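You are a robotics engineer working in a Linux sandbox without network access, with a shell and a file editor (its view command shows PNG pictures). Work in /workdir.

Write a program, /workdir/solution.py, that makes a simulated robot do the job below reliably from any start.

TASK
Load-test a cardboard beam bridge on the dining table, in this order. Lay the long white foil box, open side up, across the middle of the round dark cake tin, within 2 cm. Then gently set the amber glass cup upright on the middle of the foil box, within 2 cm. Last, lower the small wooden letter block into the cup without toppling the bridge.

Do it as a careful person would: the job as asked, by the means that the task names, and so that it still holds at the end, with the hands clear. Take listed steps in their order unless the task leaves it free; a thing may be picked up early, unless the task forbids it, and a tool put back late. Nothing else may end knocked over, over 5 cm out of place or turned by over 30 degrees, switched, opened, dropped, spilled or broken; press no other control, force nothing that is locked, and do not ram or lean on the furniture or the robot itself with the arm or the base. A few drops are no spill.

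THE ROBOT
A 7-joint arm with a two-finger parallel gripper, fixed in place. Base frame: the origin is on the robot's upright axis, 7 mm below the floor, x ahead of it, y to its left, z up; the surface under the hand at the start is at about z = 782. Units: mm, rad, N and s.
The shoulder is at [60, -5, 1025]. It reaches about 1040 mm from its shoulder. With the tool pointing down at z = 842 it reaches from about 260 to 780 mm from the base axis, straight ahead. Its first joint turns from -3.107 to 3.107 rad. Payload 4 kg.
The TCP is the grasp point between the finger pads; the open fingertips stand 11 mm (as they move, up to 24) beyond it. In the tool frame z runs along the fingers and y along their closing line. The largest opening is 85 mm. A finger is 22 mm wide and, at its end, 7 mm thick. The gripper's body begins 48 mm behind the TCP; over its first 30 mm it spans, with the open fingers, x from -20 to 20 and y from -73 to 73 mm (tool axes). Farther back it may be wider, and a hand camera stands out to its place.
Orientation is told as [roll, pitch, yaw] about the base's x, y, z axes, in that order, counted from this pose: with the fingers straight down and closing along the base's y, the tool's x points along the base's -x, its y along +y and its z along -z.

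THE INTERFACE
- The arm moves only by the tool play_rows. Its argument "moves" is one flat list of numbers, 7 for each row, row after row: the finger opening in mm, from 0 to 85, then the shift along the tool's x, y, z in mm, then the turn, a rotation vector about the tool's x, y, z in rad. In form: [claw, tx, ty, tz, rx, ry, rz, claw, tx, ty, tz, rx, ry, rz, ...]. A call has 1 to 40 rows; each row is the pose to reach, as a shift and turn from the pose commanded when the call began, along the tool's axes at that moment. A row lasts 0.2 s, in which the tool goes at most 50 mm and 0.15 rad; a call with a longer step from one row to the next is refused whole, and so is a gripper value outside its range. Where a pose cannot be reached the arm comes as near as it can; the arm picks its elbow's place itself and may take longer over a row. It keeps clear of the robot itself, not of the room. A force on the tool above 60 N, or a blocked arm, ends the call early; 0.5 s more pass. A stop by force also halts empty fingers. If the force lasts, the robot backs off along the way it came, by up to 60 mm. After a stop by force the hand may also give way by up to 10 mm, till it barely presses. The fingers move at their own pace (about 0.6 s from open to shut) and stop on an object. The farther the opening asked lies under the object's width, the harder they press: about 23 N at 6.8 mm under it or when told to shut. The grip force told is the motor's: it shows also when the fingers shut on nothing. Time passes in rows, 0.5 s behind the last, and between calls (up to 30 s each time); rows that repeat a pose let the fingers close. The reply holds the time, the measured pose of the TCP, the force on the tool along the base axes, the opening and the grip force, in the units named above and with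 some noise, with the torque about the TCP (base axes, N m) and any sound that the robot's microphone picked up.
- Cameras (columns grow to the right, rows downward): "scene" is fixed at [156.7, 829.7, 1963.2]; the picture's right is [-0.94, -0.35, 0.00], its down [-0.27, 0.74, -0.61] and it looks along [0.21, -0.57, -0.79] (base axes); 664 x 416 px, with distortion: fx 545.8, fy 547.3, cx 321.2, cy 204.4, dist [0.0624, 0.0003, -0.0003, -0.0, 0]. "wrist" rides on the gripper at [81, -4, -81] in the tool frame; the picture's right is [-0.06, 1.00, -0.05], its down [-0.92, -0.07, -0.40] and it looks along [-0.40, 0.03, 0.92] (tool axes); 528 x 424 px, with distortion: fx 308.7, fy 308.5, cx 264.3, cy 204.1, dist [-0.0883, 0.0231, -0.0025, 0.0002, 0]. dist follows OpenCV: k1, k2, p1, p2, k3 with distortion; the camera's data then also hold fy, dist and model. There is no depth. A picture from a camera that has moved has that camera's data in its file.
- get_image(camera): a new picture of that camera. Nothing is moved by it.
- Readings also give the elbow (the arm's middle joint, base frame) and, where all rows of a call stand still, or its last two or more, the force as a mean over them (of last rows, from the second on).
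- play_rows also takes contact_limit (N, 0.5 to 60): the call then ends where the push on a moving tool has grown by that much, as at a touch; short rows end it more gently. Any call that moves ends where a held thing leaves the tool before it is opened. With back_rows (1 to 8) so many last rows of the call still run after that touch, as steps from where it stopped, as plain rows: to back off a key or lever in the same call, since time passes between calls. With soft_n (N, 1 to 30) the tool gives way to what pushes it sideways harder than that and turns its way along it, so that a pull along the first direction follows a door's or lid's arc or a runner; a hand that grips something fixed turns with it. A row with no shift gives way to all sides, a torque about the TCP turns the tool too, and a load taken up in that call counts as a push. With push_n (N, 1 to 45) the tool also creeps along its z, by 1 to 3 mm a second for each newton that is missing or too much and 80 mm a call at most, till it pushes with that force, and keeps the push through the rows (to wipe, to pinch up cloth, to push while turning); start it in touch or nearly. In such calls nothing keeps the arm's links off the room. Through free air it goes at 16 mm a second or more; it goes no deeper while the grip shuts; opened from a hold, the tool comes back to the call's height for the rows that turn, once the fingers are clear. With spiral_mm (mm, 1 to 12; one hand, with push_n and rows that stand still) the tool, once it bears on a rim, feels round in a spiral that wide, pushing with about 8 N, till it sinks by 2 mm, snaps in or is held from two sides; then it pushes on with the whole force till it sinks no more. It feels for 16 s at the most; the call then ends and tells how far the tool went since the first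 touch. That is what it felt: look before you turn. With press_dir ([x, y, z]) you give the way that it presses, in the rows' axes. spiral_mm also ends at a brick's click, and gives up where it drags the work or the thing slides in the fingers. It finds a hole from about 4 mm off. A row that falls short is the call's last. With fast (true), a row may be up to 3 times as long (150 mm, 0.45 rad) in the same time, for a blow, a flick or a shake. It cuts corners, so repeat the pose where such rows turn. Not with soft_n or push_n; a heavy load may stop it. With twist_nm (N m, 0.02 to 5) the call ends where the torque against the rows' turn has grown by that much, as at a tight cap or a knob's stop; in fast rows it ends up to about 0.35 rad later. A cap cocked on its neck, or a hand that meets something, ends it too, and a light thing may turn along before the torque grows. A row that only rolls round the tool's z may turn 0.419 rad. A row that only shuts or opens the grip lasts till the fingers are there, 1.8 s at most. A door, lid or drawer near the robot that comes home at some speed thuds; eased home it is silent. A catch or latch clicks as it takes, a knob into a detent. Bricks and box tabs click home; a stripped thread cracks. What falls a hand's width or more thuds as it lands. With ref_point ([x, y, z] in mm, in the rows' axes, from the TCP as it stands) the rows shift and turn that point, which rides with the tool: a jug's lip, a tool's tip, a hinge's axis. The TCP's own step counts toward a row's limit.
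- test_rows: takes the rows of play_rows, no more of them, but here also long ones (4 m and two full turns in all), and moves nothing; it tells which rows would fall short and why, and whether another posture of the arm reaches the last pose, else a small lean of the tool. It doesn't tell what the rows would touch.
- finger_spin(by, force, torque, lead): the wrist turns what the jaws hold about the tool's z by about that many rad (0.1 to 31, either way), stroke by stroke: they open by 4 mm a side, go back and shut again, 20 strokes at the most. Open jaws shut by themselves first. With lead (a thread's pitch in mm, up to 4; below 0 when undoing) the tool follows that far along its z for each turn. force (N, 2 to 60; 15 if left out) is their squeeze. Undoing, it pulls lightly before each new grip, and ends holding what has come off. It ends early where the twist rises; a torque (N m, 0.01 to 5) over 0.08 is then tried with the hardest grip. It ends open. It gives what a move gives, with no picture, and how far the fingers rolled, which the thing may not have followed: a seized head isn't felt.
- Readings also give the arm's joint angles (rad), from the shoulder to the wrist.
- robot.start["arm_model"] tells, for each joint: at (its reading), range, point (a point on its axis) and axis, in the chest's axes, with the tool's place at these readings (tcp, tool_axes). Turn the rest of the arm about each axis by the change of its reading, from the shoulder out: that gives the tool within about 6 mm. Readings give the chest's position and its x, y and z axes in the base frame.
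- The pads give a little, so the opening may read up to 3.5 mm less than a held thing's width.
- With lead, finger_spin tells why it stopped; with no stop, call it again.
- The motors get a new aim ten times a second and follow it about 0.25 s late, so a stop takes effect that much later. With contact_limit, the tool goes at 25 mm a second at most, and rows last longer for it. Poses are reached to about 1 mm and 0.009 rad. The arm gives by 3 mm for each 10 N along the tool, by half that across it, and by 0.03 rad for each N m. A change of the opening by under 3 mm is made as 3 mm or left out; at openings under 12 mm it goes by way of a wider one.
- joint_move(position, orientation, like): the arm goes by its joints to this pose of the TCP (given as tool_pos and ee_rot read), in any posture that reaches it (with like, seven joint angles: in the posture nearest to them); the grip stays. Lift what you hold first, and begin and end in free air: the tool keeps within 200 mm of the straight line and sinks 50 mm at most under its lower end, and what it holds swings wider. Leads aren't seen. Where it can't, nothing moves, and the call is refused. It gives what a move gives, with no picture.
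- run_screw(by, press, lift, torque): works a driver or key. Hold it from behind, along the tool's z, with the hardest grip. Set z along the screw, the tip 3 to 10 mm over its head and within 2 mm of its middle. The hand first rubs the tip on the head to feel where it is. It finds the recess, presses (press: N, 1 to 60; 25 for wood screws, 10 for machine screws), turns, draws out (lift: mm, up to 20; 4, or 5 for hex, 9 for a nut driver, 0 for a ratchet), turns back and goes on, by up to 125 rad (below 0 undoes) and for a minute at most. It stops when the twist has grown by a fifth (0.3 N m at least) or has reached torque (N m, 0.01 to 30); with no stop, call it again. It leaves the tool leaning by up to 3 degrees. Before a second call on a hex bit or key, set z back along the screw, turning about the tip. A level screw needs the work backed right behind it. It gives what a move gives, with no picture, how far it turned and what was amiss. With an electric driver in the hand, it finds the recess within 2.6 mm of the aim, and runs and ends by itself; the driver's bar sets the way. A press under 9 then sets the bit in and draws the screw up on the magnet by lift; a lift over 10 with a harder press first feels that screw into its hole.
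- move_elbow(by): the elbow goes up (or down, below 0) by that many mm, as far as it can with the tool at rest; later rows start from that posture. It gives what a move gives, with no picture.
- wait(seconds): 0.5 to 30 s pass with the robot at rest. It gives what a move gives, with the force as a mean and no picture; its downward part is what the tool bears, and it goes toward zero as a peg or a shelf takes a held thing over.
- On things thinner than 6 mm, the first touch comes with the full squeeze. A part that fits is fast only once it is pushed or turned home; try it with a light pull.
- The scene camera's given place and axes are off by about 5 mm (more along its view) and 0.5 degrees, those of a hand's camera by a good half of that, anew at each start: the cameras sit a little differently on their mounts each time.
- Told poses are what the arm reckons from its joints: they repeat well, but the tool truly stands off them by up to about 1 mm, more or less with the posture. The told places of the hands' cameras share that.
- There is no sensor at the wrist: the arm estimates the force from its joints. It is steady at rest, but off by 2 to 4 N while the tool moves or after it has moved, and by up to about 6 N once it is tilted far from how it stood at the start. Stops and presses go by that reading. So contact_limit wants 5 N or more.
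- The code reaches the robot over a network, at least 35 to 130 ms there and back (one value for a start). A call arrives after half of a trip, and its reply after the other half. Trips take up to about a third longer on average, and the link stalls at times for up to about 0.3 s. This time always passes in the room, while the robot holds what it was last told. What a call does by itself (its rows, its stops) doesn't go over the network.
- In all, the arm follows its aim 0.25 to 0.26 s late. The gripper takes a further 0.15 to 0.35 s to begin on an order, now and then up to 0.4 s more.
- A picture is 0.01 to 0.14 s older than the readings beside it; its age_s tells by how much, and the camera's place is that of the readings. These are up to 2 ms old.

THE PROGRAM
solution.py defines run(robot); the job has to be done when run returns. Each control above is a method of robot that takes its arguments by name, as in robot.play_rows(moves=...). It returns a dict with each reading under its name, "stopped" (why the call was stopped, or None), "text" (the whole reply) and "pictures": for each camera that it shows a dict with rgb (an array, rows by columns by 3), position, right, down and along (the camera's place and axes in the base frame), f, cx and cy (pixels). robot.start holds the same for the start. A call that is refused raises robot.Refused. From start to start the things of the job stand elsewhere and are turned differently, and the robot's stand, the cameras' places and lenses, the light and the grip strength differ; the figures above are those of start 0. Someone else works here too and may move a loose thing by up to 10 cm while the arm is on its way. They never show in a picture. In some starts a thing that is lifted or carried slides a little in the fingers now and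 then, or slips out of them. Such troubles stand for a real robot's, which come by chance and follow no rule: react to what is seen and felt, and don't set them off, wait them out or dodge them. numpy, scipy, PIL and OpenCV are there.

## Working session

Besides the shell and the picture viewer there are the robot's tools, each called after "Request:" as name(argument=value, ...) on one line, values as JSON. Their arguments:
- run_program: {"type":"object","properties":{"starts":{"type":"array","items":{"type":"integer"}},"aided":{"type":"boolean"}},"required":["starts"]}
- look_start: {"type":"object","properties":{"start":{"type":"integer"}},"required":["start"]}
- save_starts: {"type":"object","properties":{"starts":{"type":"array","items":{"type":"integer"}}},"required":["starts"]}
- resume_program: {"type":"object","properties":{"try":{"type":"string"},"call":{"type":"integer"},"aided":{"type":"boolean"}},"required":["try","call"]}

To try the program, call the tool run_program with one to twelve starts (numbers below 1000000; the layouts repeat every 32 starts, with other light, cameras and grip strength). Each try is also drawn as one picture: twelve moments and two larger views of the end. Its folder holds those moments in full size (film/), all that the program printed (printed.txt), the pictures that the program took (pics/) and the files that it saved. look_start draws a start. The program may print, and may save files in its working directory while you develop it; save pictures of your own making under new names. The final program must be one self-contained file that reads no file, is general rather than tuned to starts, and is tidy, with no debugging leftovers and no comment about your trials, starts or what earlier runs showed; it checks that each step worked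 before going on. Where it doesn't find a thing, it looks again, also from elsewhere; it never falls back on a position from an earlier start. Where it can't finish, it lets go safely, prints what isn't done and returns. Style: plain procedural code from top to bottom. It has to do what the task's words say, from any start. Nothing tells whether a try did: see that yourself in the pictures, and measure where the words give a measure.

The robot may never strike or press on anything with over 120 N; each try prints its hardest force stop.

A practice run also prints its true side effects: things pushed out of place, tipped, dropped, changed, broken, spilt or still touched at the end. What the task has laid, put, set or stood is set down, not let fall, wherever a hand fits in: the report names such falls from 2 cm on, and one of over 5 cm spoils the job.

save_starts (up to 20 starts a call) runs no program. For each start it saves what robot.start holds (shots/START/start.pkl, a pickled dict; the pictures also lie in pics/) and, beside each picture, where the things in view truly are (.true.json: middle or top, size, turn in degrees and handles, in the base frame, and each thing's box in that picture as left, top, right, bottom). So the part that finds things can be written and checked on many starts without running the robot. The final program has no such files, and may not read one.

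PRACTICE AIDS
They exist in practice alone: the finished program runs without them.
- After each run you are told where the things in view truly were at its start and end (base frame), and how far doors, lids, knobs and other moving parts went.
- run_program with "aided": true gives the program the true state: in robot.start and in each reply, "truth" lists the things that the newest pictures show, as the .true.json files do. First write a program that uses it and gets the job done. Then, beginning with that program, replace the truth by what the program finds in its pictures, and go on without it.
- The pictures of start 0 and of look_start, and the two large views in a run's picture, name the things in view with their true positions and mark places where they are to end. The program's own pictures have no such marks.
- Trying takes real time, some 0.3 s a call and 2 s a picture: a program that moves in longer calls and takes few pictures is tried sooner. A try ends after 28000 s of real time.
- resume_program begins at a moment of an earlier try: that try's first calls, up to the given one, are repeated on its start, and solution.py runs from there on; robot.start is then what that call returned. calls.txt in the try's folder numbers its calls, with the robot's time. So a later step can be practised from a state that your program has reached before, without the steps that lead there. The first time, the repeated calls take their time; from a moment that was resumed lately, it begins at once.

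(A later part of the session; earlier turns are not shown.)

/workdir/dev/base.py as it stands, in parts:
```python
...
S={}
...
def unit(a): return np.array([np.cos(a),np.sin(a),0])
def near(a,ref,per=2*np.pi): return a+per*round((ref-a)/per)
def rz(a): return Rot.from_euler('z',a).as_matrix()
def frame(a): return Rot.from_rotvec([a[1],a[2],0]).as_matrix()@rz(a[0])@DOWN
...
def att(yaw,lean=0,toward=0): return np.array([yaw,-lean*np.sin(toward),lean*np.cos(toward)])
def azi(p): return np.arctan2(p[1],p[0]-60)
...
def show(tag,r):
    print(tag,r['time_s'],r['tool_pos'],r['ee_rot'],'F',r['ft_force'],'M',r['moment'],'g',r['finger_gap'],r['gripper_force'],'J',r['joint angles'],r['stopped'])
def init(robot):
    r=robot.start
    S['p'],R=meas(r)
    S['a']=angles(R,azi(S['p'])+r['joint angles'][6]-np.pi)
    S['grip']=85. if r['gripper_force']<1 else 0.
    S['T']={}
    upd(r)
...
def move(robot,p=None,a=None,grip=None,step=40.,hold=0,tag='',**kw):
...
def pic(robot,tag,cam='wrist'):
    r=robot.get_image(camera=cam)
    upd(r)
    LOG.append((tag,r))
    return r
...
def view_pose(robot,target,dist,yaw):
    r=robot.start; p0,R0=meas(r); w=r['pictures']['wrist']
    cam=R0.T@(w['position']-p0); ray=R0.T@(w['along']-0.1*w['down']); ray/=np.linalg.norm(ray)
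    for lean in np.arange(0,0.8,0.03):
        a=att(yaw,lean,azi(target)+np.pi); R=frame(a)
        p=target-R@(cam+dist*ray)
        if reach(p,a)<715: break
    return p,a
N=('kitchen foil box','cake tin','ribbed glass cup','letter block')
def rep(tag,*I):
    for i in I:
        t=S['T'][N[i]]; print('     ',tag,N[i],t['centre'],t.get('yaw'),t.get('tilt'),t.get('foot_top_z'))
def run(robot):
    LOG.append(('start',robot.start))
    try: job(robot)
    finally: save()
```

View /tmp/a.png

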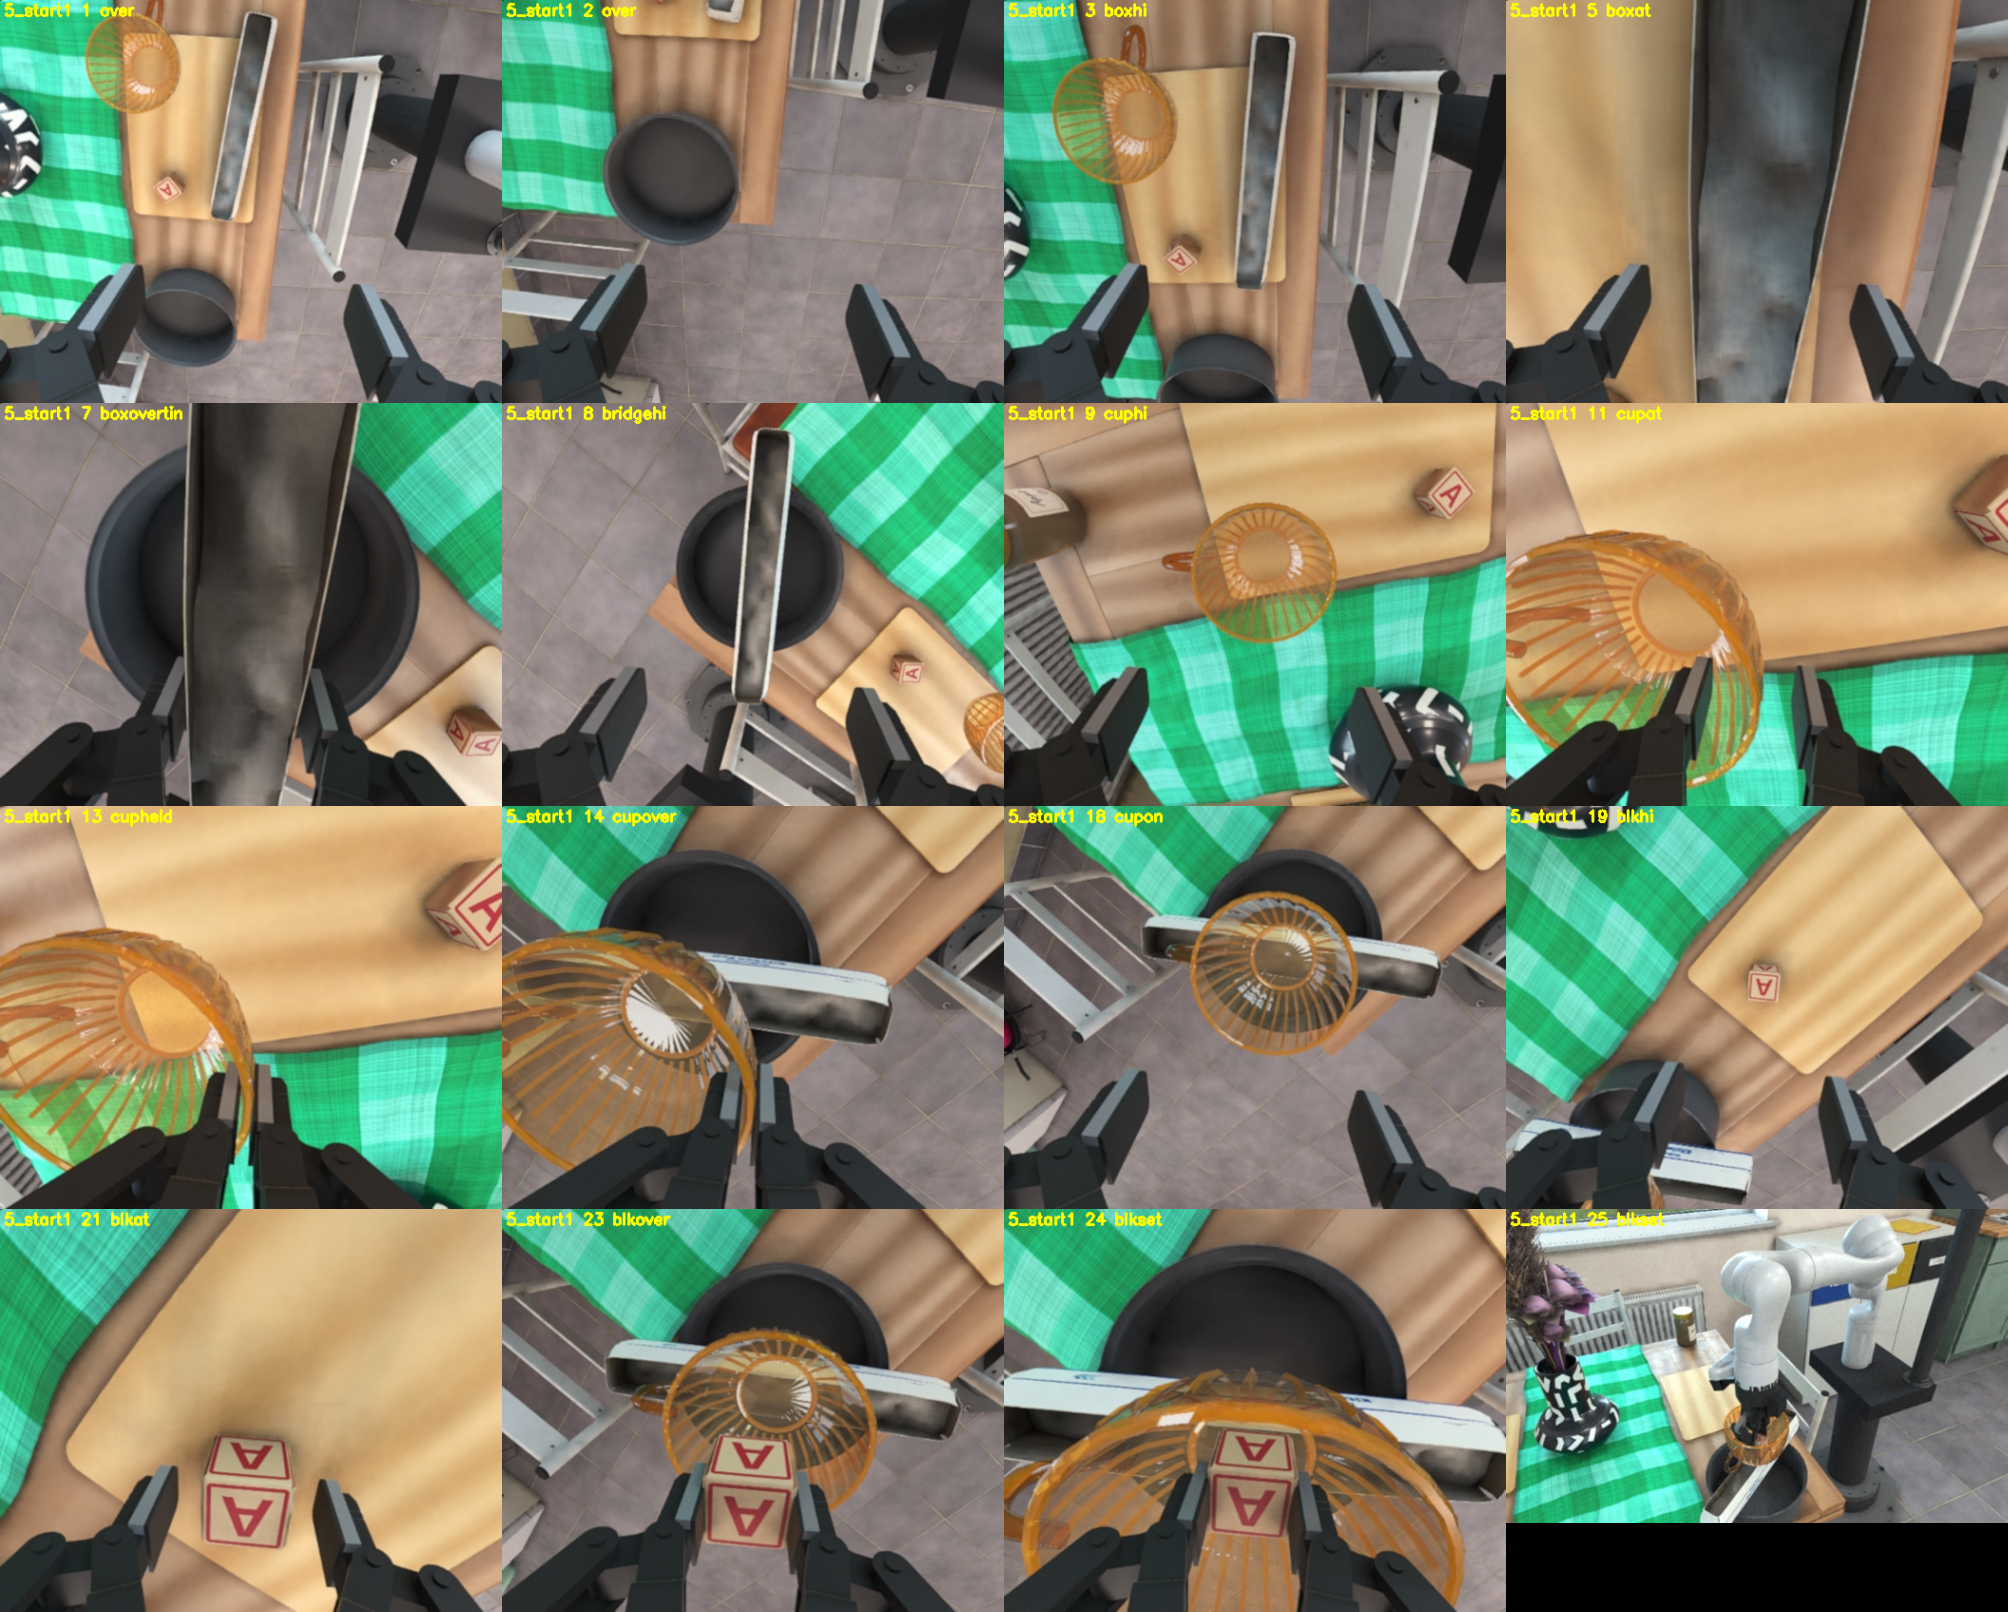

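```bash
cd /workdir; sed -i "s/^    finally: save()/    finally:\n        save(); print('.\\\\n'*3+' '*1900)/" dev/base.py
sed -i "s/\[l for l in r\['text'\].split('\\\\n')\[12:\]\]/[l for l in r['text'].split('\\\\n') if l.startswith(('heard','stop'))]/" dev/base.py
cat dev/base.py > solution.py; cat >> solution.py <<'E'
d=np.radians
class Lost(Exception): pass
def carry(robot,*a,**k):
    r=move(robot,*a,**k)
    if r['gripper_force']<3 or 'left the tool' in (r['stopped'] or ''): raise Lost()
def do_box(robot):
    T=S['T']
    for k in range(4):
        b=np.array(T[N[0]]['centre']); y=near(d(T[N[0]]['yaw']),d(-240),np.pi); z=b[2]-24
        move(robot,*view_pose(robot,b,360,y),grip=85,tag='box'); pic(robot,'boxhi')
        if np.linalg.norm(T[N[0]]['centre']-b)>4: rep('MOVED hi',0); continue
        move(robot,[b[0],b[1],z+110],att(y),tag='box'); pic(robot,'boxlo')
        if np.linalg.norm(T[N[0]]['centre']-b)>4: rep('MOVED lo',0); continue
        move(robot,[b[0],b[1],z+32],step=5,contact_limit=8,tag='boxdown'); pic(robot,'boxat')
        if np.linalg.norm(T[N[0]]['centre']-b)<4: break
        rep('MOVED at',0); move(robot,S['p']+100*UP)
    move(robot,grip=42,hold=3,tag='boxgrip')
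    carry(robot,[b[0],b[1],z+135],step=15,tag='boxup'); pic(robot,'boxheld'); rep('held',0)
    t=np.array(T[N[1]]['centre']); zt=T[N[1]]['foot_top_z'][1]
    y=azi(t)-np.pi
    carry(robot,[t[0],t[1],z+135],att(y),step=20,tag='overtin'); pic(robot,'boxovertin'); rep('held',0,1)
    if np.linalg.norm(T[N[1]]['centre']-t)>4: rep('MOVED over',1)
    t=np.array(T[N[1]]['centre'])
    carry(robot,[t[0],t[1],zt+32+20],step=20,tag='overtin')
    carry(robot,[t[0],t[1],zt+32-8],step=1.5,contact_limit=5,tag='boxset')
    move(robot,grip=70,hold=3,tag='open')
    move(robot,[t[0],t[1],zt+100],step=20,tag='up')
    t[2]=zt+48
    move(robot,*view_pose(robot,t,320,y),grip=85,tag='up'); pic(robot,'bridgehi'); rep('free',0,1)
    move(robot,*view_pose(robot,t,280,y-np.pi/2),grip=85,tag='up'); pic(robot,'bridgeside')
def do_cup(robot):
    T=S['T']; LEAN=0.15; DEEP=7
    for k in range(4):
        c0=np.array(T[N[2]]['centre']); h=d(T[N[2]]['yaw']); c=c0-20*unit(h); c[2]=T[N[2]]['foot_top_z'][1]
        al=h+np.pi
        y=near(al-np.pi/2,d(-360))
        move(robot,*view_pose(robot,c,250,azi(c)-d(270)),grip=85,tag='cup'); pic(robot,'cupside')
        move(robot,*view_pose(robot,c,220,y),grip=85,tag='cup'); pic(robot,'cuphi')
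        if np.linalg.norm(T[N[2]]['centre']-c0)>4: rep('MOVED hi',2); continue
        a=att(y,LEAN,al)
        g=c+57.5*unit(al)+DEEP*frame(a)[:,2]
        move(robot,g-50*frame(a)[:,2],a,grip=36,hold=1,tag='cup'); pic(robot,'cuplo')
        if np.linalg.norm(T[N[2]]['centre']-c0)>4: rep('MOVED lo',2); continue
        move(robot,g,step=5,contact_limit=8,tag='cupdown'); pic(robot,'cupat'); rep('at',2)
        if np.linalg.norm(T[N[2]]['centre']-c0)<4: break
        rep('MOVED at',2); move(robot,S['p']+100*UP)
    move(robot,grip=0,hold=3,tag='cupgrip')
    carry(robot,g+20*UP,step=6,hold=2,tag='cupup'); pic(robot,'cupheld'); rep('held',2)
    carry(robot,g+148*UP,step=15,hold=2,tag='cupup')
    b=np.array(T[N[0]]['centre']); b[2]=T[N[0]]['foot_top_z'][1]; h2=near(d(T[N[0]]['yaw']),azi(b),np.pi)
    dh=near(h2-h,0)
    g2=b-8*unit(h2)+rz(dh)@(g-c)+82*UP
    carry(robot,g2+30*UP,att(y+dh,LEAN,al+dh),step=20,tag='cupover'); pic(robot,'cupover'); rep('over',0,2)
    carry(robot,g2+18*UP,step=10,tag='cupover')
    carry(robot,g2-8*UP,step=1,contact_limit=5,tag='cupset'); pic(robot,'cupset'); rep('set',0,2)
    move(robot,grip=30,hold=3,tag='open')
    move(robot,S['p']-55*frame(S['a'])[:,2],step=10,tag='up')
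    move(robot,*view_pose(robot,b+80*UP,220,S['a'][0]),grip=85,tag='up'); pic(robot,'cupon'); rep('on',0,2)
def do_block(robot):
    T=S['T']; y0=d(-270)
    for k in range(4):
        q=np.array(T[N[3]]['centre']); y=near(d(T[N[3]]['yaw']),y0+azi(q),np.pi/2); z=q[2]-18
        move(robot,*view_pose(robot,q,350,y),grip=60,tag='blk'); pic(robot,'blkhi')
        if np.linalg.norm(T[N[3]]['centre']-q)>4: rep('MOVED hi',3); continue
        move(robot,[q[0],q[1],z+90],att(y),tag='blk'); pic(robot,'blklo')
        if np.linalg.norm(T[N[3]]['centre']-q)>4: rep('MOVED lo',3); continue
        move(robot,[q[0],q[1],z+36],step=5,contact_limit=8,tag='blkdown'); pic(robot,'blkat')
        if np.linalg.norm(T[N[3]]['centre']-q)<4: break
        rep('MOVED at',3); move(robot,S['p']+100*UP)
    move(robot,grip=26,hold=3,tag='blkgrip')
    carry(robot,[q[0],q[1],z+260],step=20,tag='blkup')
    c0=np.array(T[N[2]]['centre']); h=d(T[N[2]]['yaw']); c=c0-20*unit(h); c[2]=T[N[2]]['foot_top_z'][0]
    y=azi(c)+y0
    carry(robot,c+142*UP,att(y,0.12,azi(c)+np.pi),step=20,tag='blkover'); pic(robot,'blkover'); rep('over',2,3)
    carry(robot,c+85*UP,att(y),step=10,tag='blkover')
    carry(robot,c+62*UP,step=5,contact_limit=5,tag='blkset')
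    carry(robot,c+33*UP,step=1.2,contact_limit=5,tag='blkset')
    move(robot,grip=43,hold=3,tag='open')
    move(robot,c+85*UP,step=10,tag='up')
    move(robot,c+145*UP,att(y,0.12,azi(c)+np.pi),step=15,tag='up')
    move(robot,*view_pose(robot,c+80*UP,220,y),grip=85,tag='up'); pic(robot,'end'); rep('end',0,1,2,3)
def survey(robot):
    move(robot,[500,-100,1180],att(d(-270)),grip=85,tag='over'); pic(robot,'over')
    move(robot,[500,200,1180],att(d(-270)),tag='over'); pic(robot,'over')
def job(robot):
    init(robot)
    T=S['T']
    move(robot,[S['p'][0],S['p'][1],1200])
    move(robot,[420,0,1200],[S['a'][0],0,0])
    try:
        r=robot.joint_move(position=[420,0,1200],orientation=[0,0,np.pi/2],like=[0,0.2,0,1.2,0,1.7,-1.57]); show('jm',r)
        S['p']=np.array([420,0,1200.]); S['a']=att(d(-270))
    except robot.Refused as e:
        print('REFUSED',e); return
    survey(robot)
    for i,f in ((0,do_box),(2,do_cup),(3,do_block)):
        for k in range(4):
            try: f(robot); break
            except Lost:
                print('LOST',N[i],S['p'])
                pic(robot,'lost')
                move(robot,*view_pose(robot,np.array([*S['p'][:2],800]),400,S['a'][0]),grip=85); pic(robot,'lost2'); pic(robot,'lost2','scene')
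                survey(robot); rep('LOST',0,1,2,3)
                if T[N[i]]['tilt']>10 and i!=3 or T[N[i]]['centre'][2]<700: print('GIVEUP'); return
E
cp solution.py dev/aided2.py; grep -n "heard" solution.py
```

```text
48:            print('   !!',[l for l in r['text'].split('\n') if l.startswith(('heard','stop'))], 'wanted',q)
```

Request:
run_program(starts=[2,3,4,5,6,7,8,9,10,11,26,30], aided=true)

```text
start 2: the program ran to its end; ended at 135 s after 71 calls; force stops 0; side effects: letter block is still touched; amber cup is still touched; picture: runs/006_start2/film.png
truly, at the start (base frame, mm): kitchen foil box middle [492.0, 62.0, 797.0], turned -93.0 degrees; cake tin middle [535.0, 429.0, 806.0], turned 19.0 degrees; ribbed glass cup middle [637.0, -23.0, 814.0], turned -105.0 degrees; letter block middle [615.0, 164.0, 791.0], turned 161.0 degrees; gas cylinder middle [499.0, -239.0, 936.0], turned -86.0 degrees; wooden place mat middle [578.0, 86.0, 771.0], turned -87.0 degrees
truly, at the end (base frame, mm): kitchen foil box middle [536.0, 430.0, 867.0], turned 42.0 degrees; cake tin middle [535.0, 429.0, 806.0], turned 19.0 degrees; ribbed glass cup middle [544.0, 431.0, 1088.0], turned 43.0 degrees; letter block middle [533.0, 419.0, 1068.0], turned -138.0 degrees
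 [-0.12, 0.002, 2.304] F [-0.2, 0.5, -2.9] M [0.01, -0.14, -0.1] g 34.7 0.0 J [1.058, 0.831, 0.927, 0.827, -0.674, 1.587, -1.264] None
up reach 707 134.4 [530.8, 418.2, 1084.9] [-0.087, 0.003, 2.302] F [-1.8, -1.1, -3.0] M [-0.01, -0.23, 0.15] g 34.7 0.1 J [0.963, 0.836, 0.901, 0.59, -0.674, 1.789, -1.333] None
      end kitchen foil box [536.0, 430.0, 867.0] 42.0 0 [843.0, 891.0]
      end cake tin [535.0, 429.0, 806.0] 19.0 0 [768.0, 843.0]
      end ribbed glass cup [544.0, 431.0, 1088.0] 43.0 5 [1040.0, 1136.0]
      end letter block [533.0, 419.0, 1068.0] -138.0 5 [1049.0, 1087.0]
.
.
.

start 3: the program ran to its end; ended at 115 s after 65 calls; force stops 0; side effects: none; picture: runs/006_start3/film.png
truly, at the start (base frame, mm): kitchen foil box middle [532.0, 22.0, 802.0], turned -86.0 degrees; cake tin middle [576.0, 398.0, 810.0], turned 62.0 degrees; ribbed glass cup middle [677.0, -84.0, 819.0], turned -107.0 degrees; letter block middle [644.0, 125.0, 796.0], turned 37.0 degrees; wooden place mat middle [611.0, 34.0, 776.0], turned -89.0 degrees; tumbler middle [523.0, -281.0, 823.0], turned 20.0 degrees
truly, at the end (base frame, mm): kitchen foil box middle [577.0, 398.0, 872.0], turned 38.0 degrees; cake tin middle [576.0, 398.0, 810.0], turned 62.0 degrees; ribbed glass cup middle [591.0, 408.0, 937.0], turned 37.0 degrees; letter block middle [575.0, 396.0, 918.0], turned 38.0 degrees
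truly, parts that move: left table leaf slides from 0 (shut) to 250 (open) mm: 0 at the start, 0 to 0 on the way, 0 at the end
95.5, 1041.3] [-0.12, 0.002, 2.227] F [1.2, -0.6, -1.5] M [0.31, 0.28, 0.05] g 43.5 0.1 J [0.991, 0.939, 1.234, 0.717, -0.955, 1.731, -1.215] None
up reach 710 115.2 [554.6, 398.5, 1099.8] [-0.122, 0.001, 2.229] F [3.6, -0.6, 0.3] M [0.21, 0.48, 0.18] g 85.1 0.1 J [0.96, 0.881, 1.213, 0.565, -0.935, 1.857, -1.307] None
      end kitchen foil box [577.0, 398.0, 872.0] 38.0 0 [848.0, 896.0]
      end cake tin [576.0, 398.0, 810.0] 62.0 0 [773.0, 848.0]
      end ribbed glass cup [591.0, 408.0, 937.0] 37.0 0 [896.0, 978.0]
      end letter block [575.0, 396.0, 918.0] 38.0 0 [901.0, 936.0]
.
.
.

start 4: the program ran to its end; ended at 114 s after 65 calls; force stops 0; side effects: amber cup is still touched; picture: runs/006_start4/film.png
truly, at the start (base frame, mm): kitchen foil box middle [523.0, -18.0, 802.0], turned -113.0 degrees; cake tin middle [596.0, 377.0, 810.0], turned -2.0 degrees; ribbed glass cup middle [669.0, -114.0, 819.0], turned -108.0 degrees; letter block middle [636.0, 99.0, 796.0], turned -29.0 degrees; preserve jar middle [529.0, -298.0, 820.0], turned 93.0 degrees
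truly, at the end (base frame, mm): kitchen foil box middle [596.0, 377.0, 872.0], turned 35.0 degrees; cake tin middle [596.0, 377.0, 810.0], turned -2.0 degrees; ribbed glass cup middle [592.0, 398.0, 1102.0], turned 39.0 degrees; letter block middle [581.0, 386.0, 1081.0], turned 35.0 degrees
] [-0.118, 0.003, 2.18] F [0.0, 1.0, -5.0] M [-0.11, -0.13, -0.04] g 40.0 0.0 J [0.937, 0.955, 1.246, 0.684, -0.976, 1.745, -1.232] None
up reach 703 114.1 [576.9, 386.7, 1101.8] [-0.18, 0.003, 2.183] F [0.0, 0.9, -4.5] M [-0.01, -0.06, 0.06] g 40.0 0.1 J [0.962, 0.866, 1.239, 0.632, -0.941, 1.782, -1.288] None
      end kitchen foil box [596.0, 377.0, 872.0] 35.0 0 [848.0, 896.0]
      end cake tin [596.0, 377.0, 810.0] -2.0 0 [773.0, 848.0]
      end ribbed glass cup [592.0, 398.0, 1103.0] 39.0 10 [1047.0, 1159.0]
      end letter block [581.0, 386.0, 1081.0] 35.0 10 [1060.0, 1101.0]
.
.
.

start 5: the program ran to its end; ended at 130 s after 81 calls; force stops 0; side effects: none; picture: runs/006_start5/film.png
truly, at the start (base frame, mm): kitchen foil box middle [489.0, -31.0, 799.0], turned -81.0 degrees; cake tin middle [541.0, 331.0, 807.0], turned -61.0 degrees; ribbed glass cup middle [616.0, -146.0, 816.0], turned -111.0 degrees; letter block middle [612.0, 72.0, 793.0], turned 122.0 degrees; ginger wine bottle middle [464.0, -340.0, 890.0], turned 84.0 degrees; wooden place mat middle [562.0, -20.0, 772.0], turned -93.0 degrees
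truly, at the end (base frame, mm): kitchen foil box middle [541.0, 332.0, 869.0], turned 34.0 degrees; cake tin middle [541.0, 331.0, 807.0], turned -61.0 degrees; ribbed glass cup middle [550.0, 339.0, 934.0], turned 38.0 degrees; letter block middle [533.0, 327.0, 915.0], turned 125.0 degrees
truly, parts that move: left table leaf slides from 0 (shut) to 250 (open) mm: 0 at the start, 0 to 0 on the way, 0 at the end
, 1037.4] [-0.117, -0.002, 2.175] F [-0.6, 0.1, -1.2] M [0.02, -0.16, -0.05] g 43.2 0.0 J [0.803, 0.585, 0.391, 1.115, -0.232, 1.365, -1.415] None
up reach 706 129.7 [539.0, 351.1, 1096.1] [0.006, 0.0, 2.176] F [0.5, -1.0, -1.0] M [0.3, -0.06, 0.1] g 85.2 0.0 J [0.719, 0.763, 0.314, 0.572, -0.223, 1.831, -1.511] None
      end kitchen foil box [541.0, 332.0, 869.0] 34.0 0 [845.0, 893.0]
      end cake tin [541.0, 331.0, 807.0] -61.0 0 [770.0, 845.0]
      end ribbed glass cup [550.0, 339.0, 934.0] 38.0 0 [893.0, 975.0]
      end letter block [533.0, 327.0, 915.0] 125.0 0 [898.0, 933.0]
.
.
.

start 6: the program ran to its end; ended at 113 s after 65 calls; force stops 0; side effects: amber cup is still touched; picture: runs/006_start6/film.png
truly, at the start (base frame, mm): kitchen foil box middle [469.0, -69.0, 804.0], turned -96.0 degrees; cake tin middle [569.0, 296.0, 813.0], turned 169.0 degrees; ribbed glass cup middle [595.0, -176.0, 821.0], turned -114.0 degrees; letter block middle [590.0, 9.0, 798.0], turned -62.0 degrees
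truly, at the end (base frame, mm): kitchen foil box middle [570.0, 296.0, 874.0], turned 30.0 degrees; cake tin middle [569.0, 296.0, 813.0], turned 169.0 degrees; ribbed glass cup middle [569.0, 325.0, 1103.0], turned 29.0 degrees; letter block middle [553.0, 316.0, 1084.0], turned -60.0 degrees
truly, parts that move: left table leaf slides from 0 (shut) to 250 (open) mm: 0 at the start, 0 to 0 on the way, 0 at the end
[-0.115, -0.002, 2.094] F [1.2, 0.5, -3.5] M [-0.06, 0.27, -0.05] g 36.7 0.0 J [0.714, 0.602, 0.386, 1.068, -0.234, 1.393, -1.422] None
up reach 703 113.3 [553.3, 315.5, 1104.1] [-0.002, 0.002, 2.098] F [0.6, 0.2, -1.4] M [0.06, -0.02, -0.03] g 36.7 0.1 J [0.642, 0.726, 0.239, 0.611, -0.162, 1.813, -1.545] None
      end kitchen foil box [570.0, 296.0, 874.0] 30.0 0 [850.0, 898.0]
      end cake tin [569.0, 296.0, 813.0] 169.0 0 [775.0, 850.0]
      end ribbed glass cup [569.0, 325.0, 1103.0] 29.0 0 [1061.0, 1144.0]
      end letter block [553.0, 316.0, 1084.0] -60.0 0 [1067.0, 1102.0]
.
.
.

start 7: the program ran to its end; ended at 118 s after 65 calls; force stops 0; side effects: amber cup is still touched; picture: runs/006_start7/film.png
truly, at the start (base frame, mm): kitchen foil box middle [541.0, 89.0, 799.0], turned -102.0 degrees; cake tin middle [528.0, 458.0, 808.0], turned 118.0 degrees; ribbed glass cup middle [704.0, 10.0, 816.0], turned -101.0 degrees; letter block middle [651.0, 204.0, 793.0], turned 71.0 degrees; malt vinegar bottle middle [572.0, -213.0, 874.0], turned -75.0 degrees
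truly, at the end (base frame, mm): kitchen foil box middle [527.0, 457.0, 869.0], turned 44.0 degrees; cake tin middle [528.0, 458.0, 808.0], turned 118.0 degrees; ribbed glass cup middle [524.0, 467.0, 1094.0], turned 43.0 degrees; letter block middle [512.0, 455.0, 1073.0], turned 134.0 degrees
035.3] [-0.115, 0.0, 2.346] F [0.6, 0.1, -5.7] M [-0.05, 0.27, 0.2] g 38.3 0.0 J [1.131, 0.948, 1.271, 0.752, -0.979, 1.73, -1.194] None
up reach 711 118.4 [510.7, 454.2, 1093.9] [-0.115, 0.002, 2.344] F [1.4, -1.0, -4.6] M [0.03, 0.26, 0.09] g 38.3 0.0 J [1.059, 0.901, 1.229, 0.541, -0.967, 1.868, -1.309] None
      end kitchen foil box [527.0, 457.0, 869.0] 44.0 0 [845.0, 893.0]
      end cake tin [528.0, 458.0, 808.0] 118.0 0 [770.0, 845.0]
      end ribbed glass cup [524.0, 467.0, 1094.0] 43.0 7 [1044.0, 1144.0]
      end letter block [512.0, 455.0, 1073.0] 134.0 7 [1054.0, 1092.0]
.
.
.

start 8: the program ran to its end; ended at 115 s after 65 calls; force stops 0; side effects: amber cup is still touched; picture: runs/006_start8/film.png
truly, at the start (base frame, mm): kitchen foil box middle [534.0, -88.0, 803.0], turned -110.0 degrees; cake tin middle [651.0, 283.0, 812.0], turned -94.0 degrees; ribbed glass cup middle [660.0, -187.0, 820.0], turned -114.0 degrees; letter block middle [668.0, 12.0, 796.0], turned 7.0 degrees; wooden place mat middle [611.0, -74.0, 776.0], turned -96.0 degrees; preserve jar middle [542.0, -393.0, 839.0], turned 87.0 degrees
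truly, at the end (base frame, mm): kitchen foil box middle [652.0, 283.0, 873.0], turned 26.0 degrees; cake tin middle [651.0, 283.0, 812.0], turned -94.0 degrees; ribbed glass cup middle [641.0, 286.0, 1102.0], turned 23.0 degrees; letter block middle [625.0, 281.0, 1082.0], turned 26.0 degrees
truly, parts that move: right table leaf slides from 0 (shut) to 250 (open) mm: 0 at the start, 0 to 0 on the way, 0 at the end; left table leaf slides from 0 (shut) to 250 (open) mm: 0 at the start, 0 to 0 on the way, 0 at the end
1041.2] [-0.119, 0.002, 2.016] F [1.2, -0.1, -4.7] M [0.13, 0.16, 0.0] g 35.8 0.0 J [0.777, 0.937, 1.218, 0.709, -0.942, 1.73, -1.223] None
up reach 705 114.5 [623.0, 279.7, 1099.5] [-0.12, 0.004, 2.018] F [0.0, 0.3, -3.1] M [0.07, 0.07, -0.07] g 35.8 0.1 J [0.77, 0.862, 1.208, 0.621, -0.906, 1.836, -1.279] None
      end kitchen foil box [652.0, 283.0, 873.0] 26.0 0 [849.0, 897.0]
      end cake tin [651.0, 283.0, 812.0] -94.0 0 [774.0, 849.0]
      end ribbed glass cup [641.0, 286.0, 1102.0] 23.0 7 [1052.0, 1153.0]
      end letter block [625.0, 281.0, 1082.0] 26.0 7 [1062.0, 1101.0]
.
.
.

start 9: the program ran to its end; ended at 168 s after 69 calls; force stops 0; side effects: amber cup is still touched; picture: runs/006_start9/film.png
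truly, at the start (base frame, mm): kitchen foil box middle [525.0, 55.0, 796.0], turned -98.0 degrees; cake tin middle [573.0, 426.0, 804.0], turned -82.0 degrees; ribbed glass cup middle [662.0, -45.0, 813.0], turned -107.0 degrees; letter block middle [635.0, 166.0, 789.0], turned 38.0 degrees; wooden place mat middle [600.0, 68.0, 769.0], turned -89.0 degrees
truly, at the end (base frame, mm): kitchen foil box middle [573.0, 427.0, 866.0], turned 40.0 degrees; cake tin middle [573.0, 426.0, 804.0], turned -82.0 degrees; ribbed glass cup middle [565.0, 437.0, 1100.0], turned 41.0 degrees; letter block middle [554.0, 427.0, 1079.0], turned 39.0 degrees
.7] [-0.117, 0.002, 2.265] F [1.6, -2.6, -3.0] M [0.51, 0.13, 0.05] g 35.9 0.0 J [1.0, 0.972, 1.234, 0.649, -0.986, 1.747, -1.246] None
up reach 704 167.8 [550.7, 426.0, 1097.9] [-0.178, -0.002, 2.262] F [-0.4, -0.7, -2.1] M [0.08, -0.14, 0.3] g 35.9 0.0 J [1.019, 0.878, 1.23, 0.613, -0.953, 1.785, -1.29] None
      end kitchen foil box [573.0, 427.0, 866.0] 40.0 0 [842.0, 890.0]
      end cake tin [573.0, 426.0, 804.0] -82.0 0 [767.0, 842.0]
      end ribbed glass cup [565.0, 437.0, 1100.0] 41.0 10 [1046.0, 1154.0]
      end letter block [553.0, 426.0, 1079.0] 39.0 10 [1058.0, 1099.0]
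.
.
.

start 10: the program ran to its end; ended at 115 s after 65 calls; force stops 0; side effects: amber cup is still touched; picture: runs/006_start10/film.png
truly, at the start (base frame, mm): kitchen foil box middle [512.0, -85.0, 797.0], turned -99.0 degrees; cake tin middle [539.0, 317.0, 805.0], turned 174.0 degrees; ribbed glass cup middle [635.0, -185.0, 814.0], turned -113.0 degrees; letter block middle [633.0, 6.0, 791.0], turned 117.0 degrees; wooden place mat middle [582.0, -67.0, 771.0], turned -95.0 degrees
truly, at the end (base frame, mm): kitchen foil box middle [540.0, 318.0, 867.0], turned 33.0 degrees; cake tin middle [539.0, 317.0, 805.0], turned 174.0 degrees; ribbed glass cup middle [550.0, 328.0, 1092.0], turned 41.0 degrees; letter block middle [534.0, 316.0, 1073.0], turned 124.0 degrees
0.116, -0.005, 2.154] F [-1.3, -1.4, -3.0] M [0.29, -0.15, 0.08] g 39.1 0.0 J [0.848, 0.586, 0.513, 1.143, -0.304, 1.365, -1.367] None
up reach 686 114.8 [536.4, 316.0, 1093.5] [0.004, -0.005, 2.152] F [-0.7, -0.9, -2.6] M [0.25, -0.14, 0.23] g 39.1 0.1 J [0.744, 0.684, 0.443, 0.752, -0.283, 1.752, -1.433] None
      end kitchen foil box [540.0, 318.0, 867.0] 33.0 0 [843.0, 891.0]
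      end cake tin [539.0, 317.0, 805.0] 174.0 0 [768.0, 843.0]
      end ribbed glass cup [550.0, 328.0, 1092.0] 41.0 1 [1050.0, 1134.0]
      end letter block [534.0, 316.0, 1073.0] 124.0 1 [1056.0, 1091.0]
.
.
.

start 11: the program ran to its end; ended at 121 s after 65 calls; force stops 0; side effects: amber cup is still touched; picture: runs/006_start11/film.png
truly, at the start (base frame, mm): kitchen foil box middle [487.0, 14.0, 812.0], turned -84.0 degrees; cake tin middle [475.0, 395.0, 820.0], turned -25.0 degrees; ribbed glass cup middle [617.0, -73.0, 829.0], turned -105.0 degrees; letter block middle [601.0, 126.0, 805.0], turned 50.0 degrees; wooden place mat middle [557.0, 36.0, 785.0], turned -87.0 degrees
truly, at the end (base frame, mm): kitchen foil box middle [476.0, 395.0, 881.0], turned 43.0 degrees; cake tin middle [475.0, 395.0, 820.0], turned -25.0 degrees; ribbed glass cup middle [479.0, 394.0, 1101.0], turned 43.0 degrees; letter block middle [465.0, 380.0, 1082.0], turned 43.0 degrees
truly, parts that move: right table leaf slides from 0 (shut) to 250 (open) mm: 0 at the start, 0 to 0 on the way, 0 at the end
7.8] [-0.112, 0.003, 2.33] F [-0.7, -0.5, -5.1] M [0.02, -0.13, 0.01] g 36.8 0.0 J [0.988, 0.562, 0.433, 1.126, -0.239, 1.388, -1.408] None
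up reach 678 121.2 [464.8, 380.9, 1101.3] [0.003, 0.0, 2.328] F [-0.5, -0.3, -4.7] M [0.07, -0.04, 0.09] g 36.8 0.0 J [0.925, 0.632, 0.424, 0.819, -0.25, 1.733, -1.429] None
      end kitchen foil box [476.0, 395.0, 881.0] 43.0 0 [857.0, 905.0]
      end cake tin [475.0, 395.0, 820.0] -25.0 0 [782.0, 857.0]
      end ribbed glass cup [478.0, 393.0, 1101.0] 43.0 0 [1060.0, 1142.0]
      end letter block [465.0, 380.0, 1082.0] 43.0 0 [1065.0, 1100.0]
.
.
.

start 26: the program ran to its end; ended at 118 s after 65 calls; force stops 0; side effects: letter block is still touched; amber cup is still touched; picture: runs/006_start26/film.png
truly, at the start (base frame, mm): kitchen foil box middle [485.0, -66.0, 802.0], turned 80.0 degrees; cake tin middle [558.0, 309.0, 810.0], turned -93.0 degrees; ribbed glass cup middle [604.0, -179.0, 819.0], turned -113.0 degrees; letter block middle [612.0, 17.0, 795.0], turned 177.0 degrees; second cream cleaner flip lid middle [430.0, -366.0, 974.0], turned to -0.0 degrees (shut 0.0, open 150.0); wooden place mat middle [562.0, -52.0, 775.0], turned -95.0 degrees
truly, at the end (base frame, mm): kitchen foil box middle [559.0, 309.0, 871.0], turned -148.0 degrees; cake tin middle [558.0, 309.0, 810.0], turned -93.0 degrees; ribbed glass cup middle [567.0, 318.0, 1096.0], turned 29.0 degrees; letter block middle [551.0, 309.0, 1078.0], turned -148.0 degrees
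truly, parts that move: second cream cleaner flip lid turns from 0 (shut) to 150 (open) degrees: -0 at the start, -0 to -0 on the way, -0 at the end
 [-0.122, -0.001, 2.128] F [0.9, -1.2, -5.6] M [0.36, 0.09, -0.08] g 34.8 0.0 J [0.728, 0.586, 0.347, 1.101, -0.208, 1.363, -1.429] None
up reach 694 118.1 [551.0, 308.7, 1095.1] [0.0, 0.002, 2.122] F [1.0, -1.1, -4.4] M [0.28, 0.27, -0.06] g 34.8 0.0 J [0.656, 0.702, 0.278, 0.693, -0.18, 1.765, -1.494] None
      end kitchen foil box [559.0, 309.0, 871.0] -148.0 0 [847.0, 895.0]
      end cake tin [558.0, 309.0, 810.0] -93.0 0 [772.0, 847.0]
      end ribbed glass cup [567.0, 318.0, 1096.0] 29.0 0 [1055.0, 1138.0]
      end letter block [551.0, 309.0, 1078.0] -148.0 0 [1060.0, 1096.0]
.
.
.

start 30: the program ran to its end; ended at 119 s after 65 calls; force stops 0; side effects: letter block is still touched; amber cup is still touched; picture: runs/006_start30/film.png
truly, at the start (base frame, mm): kitchen foil box middle [460.0, -3.0, 799.0], turned -180.0 degrees; cake tin middle [541.0, 300.0, 807.0], turned -76.0 degrees; ribbed glass cup middle [596.0, -120.0, 816.0], turned -111.0 degrees; letter block middle [598.0, 76.0, 792.0], turned 158.0 degrees; wooden place mat middle [547.0, 3.0, 772.0], turned -93.0 degrees; dried grass bouquet middle [865.0, 9.0, 1121.0], turned -93.0 degrees
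truly, at the end (base frame, mm): kitchen foil box middle [541.0, 301.0, 869.0], turned -148.0 degrees; cake tin middle [541.0, 300.0, 807.0], turned -76.0 degrees; ribbed glass cup middle [544.0, 325.0, 1101.0], turned 24.0 degrees; letter block middle [527.0, 318.0, 1082.0], turned -148.0 degrees
truly, parts that move: left table leaf slides from 0 (shut) to 250 (open) mm: 0 at the start, 0 to 0 on the way, 0 at the end
115, -0.005, 2.133] F [0.9, 0.2, -2.0] M [-0.16, 0.11, -0.21] g 35.0 0.0 J [0.796, 0.557, 0.443, 1.173, -0.257, 1.346, -1.389] None
up reach 684 118.5 [526.7, 318.4, 1098.6] [0.002, 0.002, 2.133] F [-0.2, -0.3, -1.5] M [-0.08, -0.08, -0.07] g 35.0 0.1 J [0.73, 0.653, 0.342, 0.777, -0.206, 1.737, -1.497] None
      end kitchen foil box [541.0, 301.0, 869.0] -148.0 0 [845.0, 893.0]
      end cake tin [541.0, 300.0, 807.0] -76.0 0 [769.0, 844.0]
      end ribbed glass cup [544.0, 325.0, 1101.0] 24.0 0 [1059.0, 1142.0]
      end letter block [527.0, 318.0, 1082.0] -148.0 0 [1065.0, 1100.0]
.
.
.
```

```bash
cd /workdir; for s in 2 3 4 5 6 7 8 9 10 11 26 30; do f=runs/006_start$s/printed.txt; echo "== $s $(grep -E '^jm' $f | sed 's/.* J / J /')"; grep -E "MOVED|LOST|heard|REFUSED" $f | cut -c1-150; grep -E "^ +(held|over|set|on) (ribbed|letter)" $f | tr -s ' ' | sed 's/ribbed glass //; s/\.0//g' | tr '\n' ';'; echo; grep -E "^(boxgrip|cupgrip|cupset|blkgrip|blkset|open)" $f | sed -E 's/reach [0-9]+ [0-9.]+ \[[^,]*, [^,]*, ([^]]*)\].* g ([0-9.]+) ([0-9.]+) J.*/z\1 g\2 f\3/' | tr '\n' ';'; echo; done
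```

```text
== 2  J [0.052, 0.124, 0.066, 1.23, -0.007, 1.785, -1.557] None
      MOVED lo letter block [583.0, 152.0, 791.0] 160.0 0 [773.0, 808.0]
      MOVED hi letter block [522.0, 128.0, 791.0] 160.0 0 [773.0, 808.0]
 held cup [638, -25, 839] -104 3 [794, 884]; over cup [546, 440, 966] 43 2 [922, 1011]; set cup [546, 439, 934] 43 3 [889, 979]; on cup [547, 441, 932] 43 0 [891, 973]; over cup [547, 441, 932] 43 0 [891, 973]; over letter block [535, 428, 1014] -138 7 [995, 1034];
boxgrip z805.6 g46.5 f24.5;open z875.2 g70.1 f0.1;cupgrip z848.5 g6.5 f56.6;cupset z964.4 g6.5 f56.6;open z963.6 g30.1 f0.1;blkgrip z808.1 g34.7 f55.6;blkset z952.8 g34.7 f55.8;blkset z930.9 g34.7 f55.9;open z931.0 g34.7 f0.1;
== 3  J [0.026, 0.124, 0.033, 1.232, -0.002, 1.784, -1.562] None
 held cup [675, -86, 844] -108 3 [798, 890]; over cup [589, 406, 971] 37 3 [925, 1017]; set cup [588, 406, 940] 37 4 [893, 986]; on cup [591, 408, 937] 37 0 [896, 978]; over cup [591, 408, 937] 37 0 [896, 978]; over letter block [578, 399, 1013] 38 7 [993, 1032];
boxgrip z810.7 g47.1 f21.2;open z885.0 g69.9 f0.1;cupgrip z853.6 g6.1 f42.9;cupset z969.3 g6.1 f43.2;open z968.9 g30.0 f0.0;blkgrip z814.5 g34.8 f43.1;blkset z957.2 g34.8 f42.6;blkset z943.3 g34.8 f43.7;open z943.8 g43.5 f0.1;
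== 4  J [0.063, 0.122, 0.082, 1.232, -0.012, 1.784, -1.555] None
 held cup [671, -117, 844] -106 3 [798, 889]; over cup [608, 386, 970] 39 5 [922, 1018]; set cup [607, 386, 941] 39 5 [892, 989]; on cup [610, 389, 937] 40 0 [896, 978]; over cup [610, 389, 937] 40 0 [896, 978]; over letter block [599, 377, 1017] 35 7 [997, 1037];
boxgrip z810.9 g45.1 f34.4;open z883.4 g70.4 f0.1;cupgrip z853.5 g6.4 f92.9;cupset z972.7 g5.8 f92.6;open z972.9 g30.1 f0.0;blkgrip z813.2 g34.9 f92.2;blkset z957.6 g34.9 f92.1;blkset z939.9 g34.9 f92.2;open z939.9 g40.0 f0.1;
== 5  J [0.058, 0.126, 0.077, 1.229, -0.009, 1.789, -1.555] None
LOST kitchen foil box [489.7 -31.1 900. ]
      LOST kitchen foil box [491.0, -31.0, 799.0] -81.0 0 [775.0, 823.0]
      LOST cake tin [541.0, 331.0, 807.0] -61.0 0 [770.0, 845.0]
      LOST ribbed glass cup [616.0, -146.0, 816.0] -111.0 0 [775.0, 857.0]
      LOST letter block [612.0, 72.0, 793.0] 122.0 0 [775.0, 810.0]
 held cup [617, -148, 841] -110 3 [795, 886]; over cup [551, 341, 965] 38 5 [918, 1013]; set cup [552, 342, 938] 38 5 [890, 985]; on cup [551, 340, 934] 38 0 [893, 975]; over cup [551, 340, 934] 38 0 [893, 975]; over letter block [537, 330, 1010] 125 7 [991, 1030];
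boxgrip z808.0 g46.0 f32.5;boxgrip z807.2 g45.6 f33.3;open z880.9 g69.9 f0.1;cupgrip z849.3 g6.4 f93.5;cupset z969.6 g5.6 f92.6;open z969.7 g30.0 f0.1;blkgrip z812.6 g35.2 f92.1;blkset z954.3 g34.8 f92.1;blkset z939.8 g34.8 f92.1;open z940.7 g43.2 f0.1;
== 6  J [0.063, 0.122, 0.079, 1.232, -0.009, 1.785, -1.559] None
 held cup [593, -177, 845] -116 3 [800, 890]; over cup [582, 302, 973] 28 3 [928, 1018]; set cup [582, 302, 941] 28 3 [896, 986]; on cup [583, 303, 939] 29 0 [898, 980]; over cup [583, 303, 939] 29 0 [898, 980]; over letter block [567, 295, 1021] -60 7 [1002, 1041];
boxgrip z812.6 g46.8 f39.3;open z894.2 g70.1 f0.0;cupgrip z854.2 g6.5 f77.3;cupset z971.5 g6.5 f77.4;open z971.6 g30.0 f0.0;blkgrip z815.7 g34.8 f76.7;blkset z959.2 g34.8 f77.0;blkset z940.9 g34.8 f75.7;open z940.5 g36.7 f0.0;
== 7  J [0.08, 0.124, 0.101, 1.23, -0.012, 1.789, -1.552] None
 held cup [705, 10, 836] -100 0 [794, 878]; over cup [537, 466, 968] 44 3 [923, 1013]; set cup [537, 466, 936] 43 3 [891, 982]; on cup [537, 466, 934] 43 0 [893, 975]; over cup [537, 466, 934] 43 0 [893, 975]; over letter block [525, 455, 1015] 135 7 [995, 1034];
boxgrip z807.9 g46.1 f35.0;open z878.1 g70.5 f0.0;cupgrip z850.2 g6.4 f80.4;cupset z965.9 g6.4 f80.6;open z965.9 g29.9 f0.1;blkgrip z812.4 g34.8 f79.7;blkset z954.5 g34.8 f79.3;blkset z935.5 g34.8 f79.2;open z936.0 g38.3 f0.0;
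== 8  J [0.051, 0.126, 0.066, 1.23, -0.009, 1.787, -1.557] None
 held cup [656, -189, 844] -116 3 [798, 890]; over cup [665, 288, 973] 24 4 [927, 1019]; set cup [666, 288, 941] 24 4 [894, 988]; on cup [666, 288, 938] 23 0 [897, 979]; over cup [666, 288, 938] 23 0 [897, 979]; over letter block [650, 282, 1021] 25 7 [1002, 1041];
boxgrip z811.8 g44.8 f20.4;open z881.9 g70.4 f0.1;cupgrip z854.4 g6.1 f54.7;cupset z970.6 g6.1 f54.1;open z970.6 g30.1 f0.1;blkgrip z814.0 g34.9 f54.2;blkset z958.0 g34.9 f54.0;blkset z937.1 g34.9 f54.2;open z937.3 g35.5 f0.1;
== 9  J [-0.04, 0.127, -0.04, 1.229, 0.0, 1.785, -1.567] None
      MOVED lo letter block [582.0, 171.0, 789.0] 39.0 0 [772.0, 807.0]
 held cup [663, -46, 837] -106 3 [791, 883]; over cup [582, 438, 964] 41 3 [919, 1009]; set cup [582, 436, 933] 41 3 [888, 979]; on cup [583, 437, 931] 41 0 [890, 972]; over cup [583, 437, 931] 41 0 [890, 972]; over letter block [571, 426, 1014] 40 7 [994, 1033];
boxgrip z804.5 g45.9 f47.9;open z875.0 g70.5 f0.0;cupgrip z847.7 g5.9 f90.1;cupset z963.8 g5.9 f90.1;open z964.1 g30.0 f0.5;blkgrip z807.2 g34.8 f89.6;blkset z952.4 g34.8 f89.0;blkset z930.7 g34.8 f89.3;open z930.7 g35.6 f0.0;
== 10  J [0.03, 0.126, 0.04, 1.229, -0.003, 1.785, -1.559] None
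 held cup [637, -187, 838] -111 3 [793, 883]; over cup [551, 329, 964] 41 5 [915, 1012]; set cup [551, 329, 935] 40 5 [887, 984]; on cup [552, 330, 932] 41 0 [891, 973]; over cup [552, 330, 932] 41 0 [891, 973]; over letter block [538, 320, 1014] 124 7 [994, 1033];
boxgrip z805.6 g46.7 f26.7;open z874.9 g69.9 f0.1;cupgrip z848.1 g6.5 f61.2;cupset z968.0 g5.3 f60.5;open z968.1 g30.0 f0.2;blkgrip z810.9 g35.0 f61.9;blkset z952.9 g35.0 f62.0;blkset z933.3 g35.0 f61.4;open z933.4 g39.1 f0.0;
== 11  J [-0.044, 0.126, -0.042, 1.23, 0.002, 1.784, -1.566] None
 held cup [618, -74, 853] -104 3 [807, 898]; over cup [485, 404, 981] 44 3 [935, 1026]; set cup [485, 404, 949] 44 3 [903, 995]; on cup [485, 404, 946] 44 0 [905, 988]; over cup [485, 404, 946] 44 0 [905, 988]; over letter block [472, 391, 1030] 44 7 [1010, 1049];
boxgrip z820.3 g45.2 f27.6;open z890.2 g70.8 f0.1;cupgrip z862.5 g6.4 f90.9;cupset z978.2 g6.4 f91.6;open z978.4 g30.0 f0.4;blkgrip z822.4 g34.8 f72.2;blkset z965.9 g34.8 f72.1;blkset z947.0 g34.8 f72.5;open z946.6 g36.4 f0.1;
== 26  J [-0.017, 0.129, -0.017, 1.227, 0.003, 1.787, -1.574] None
 held cup [602, -180, 841] -115 2 [797, 886]; over cup [571, 316, 970] 30 3 [926, 1015]; set cup [571, 316, 938] 30 3 [894, 983]; on cup [572, 316, 936] 30 0 [895, 978]; over cup [572, 316, 936] 30 0 [895, 978]; over letter block [557, 307, 1020] -148 7 [1001, 1040];
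boxgrip z810.9 g46.2 f43.7;open z880.6 g70.7 f0.0;cupgrip z851.3 g6.3 f85.6;cupset z967.3 g6.3 f85.3;open z967.2 g30.0 f0.2;blkgrip z812.2 g34.8 f84.5;blkset z956.7 g34.8 f84.4;blkset z934.9 g34.8 f84.9;open z934.9 g34.8 f0.0;
== 30  J [-0.028, 0.129, -0.031, 1.225, 0.005, 1.791, -1.574] None
 held cup [594, -122, 840] -111 4 [794, 886]; over cup [555, 307, 966] 25 6 [916, 1015]; set cup [555, 307, 938] 24 6 [888, 988]; on cup [556, 308, 934] 24 0 [893, 975]; over cup [556, 308, 934] 24 0 [893, 975]; over letter block [540, 301, 1018] -148 7 [998, 1037];
boxgrip z807.7 g45.6 f22.3;open z877.5 g69.9 f0.1;cupgrip z851.8 g6.1 f67.5;cupset z970.2 g4.9 f65.4;open z970.0 g30.0 f0.0;blkgrip z808.9 g35.0 f66.6;blkset z954.0 g35.0 f67.3;blkset z931.1 g35.0 f66.6;open z931.0 g35.0 f0.0;
```

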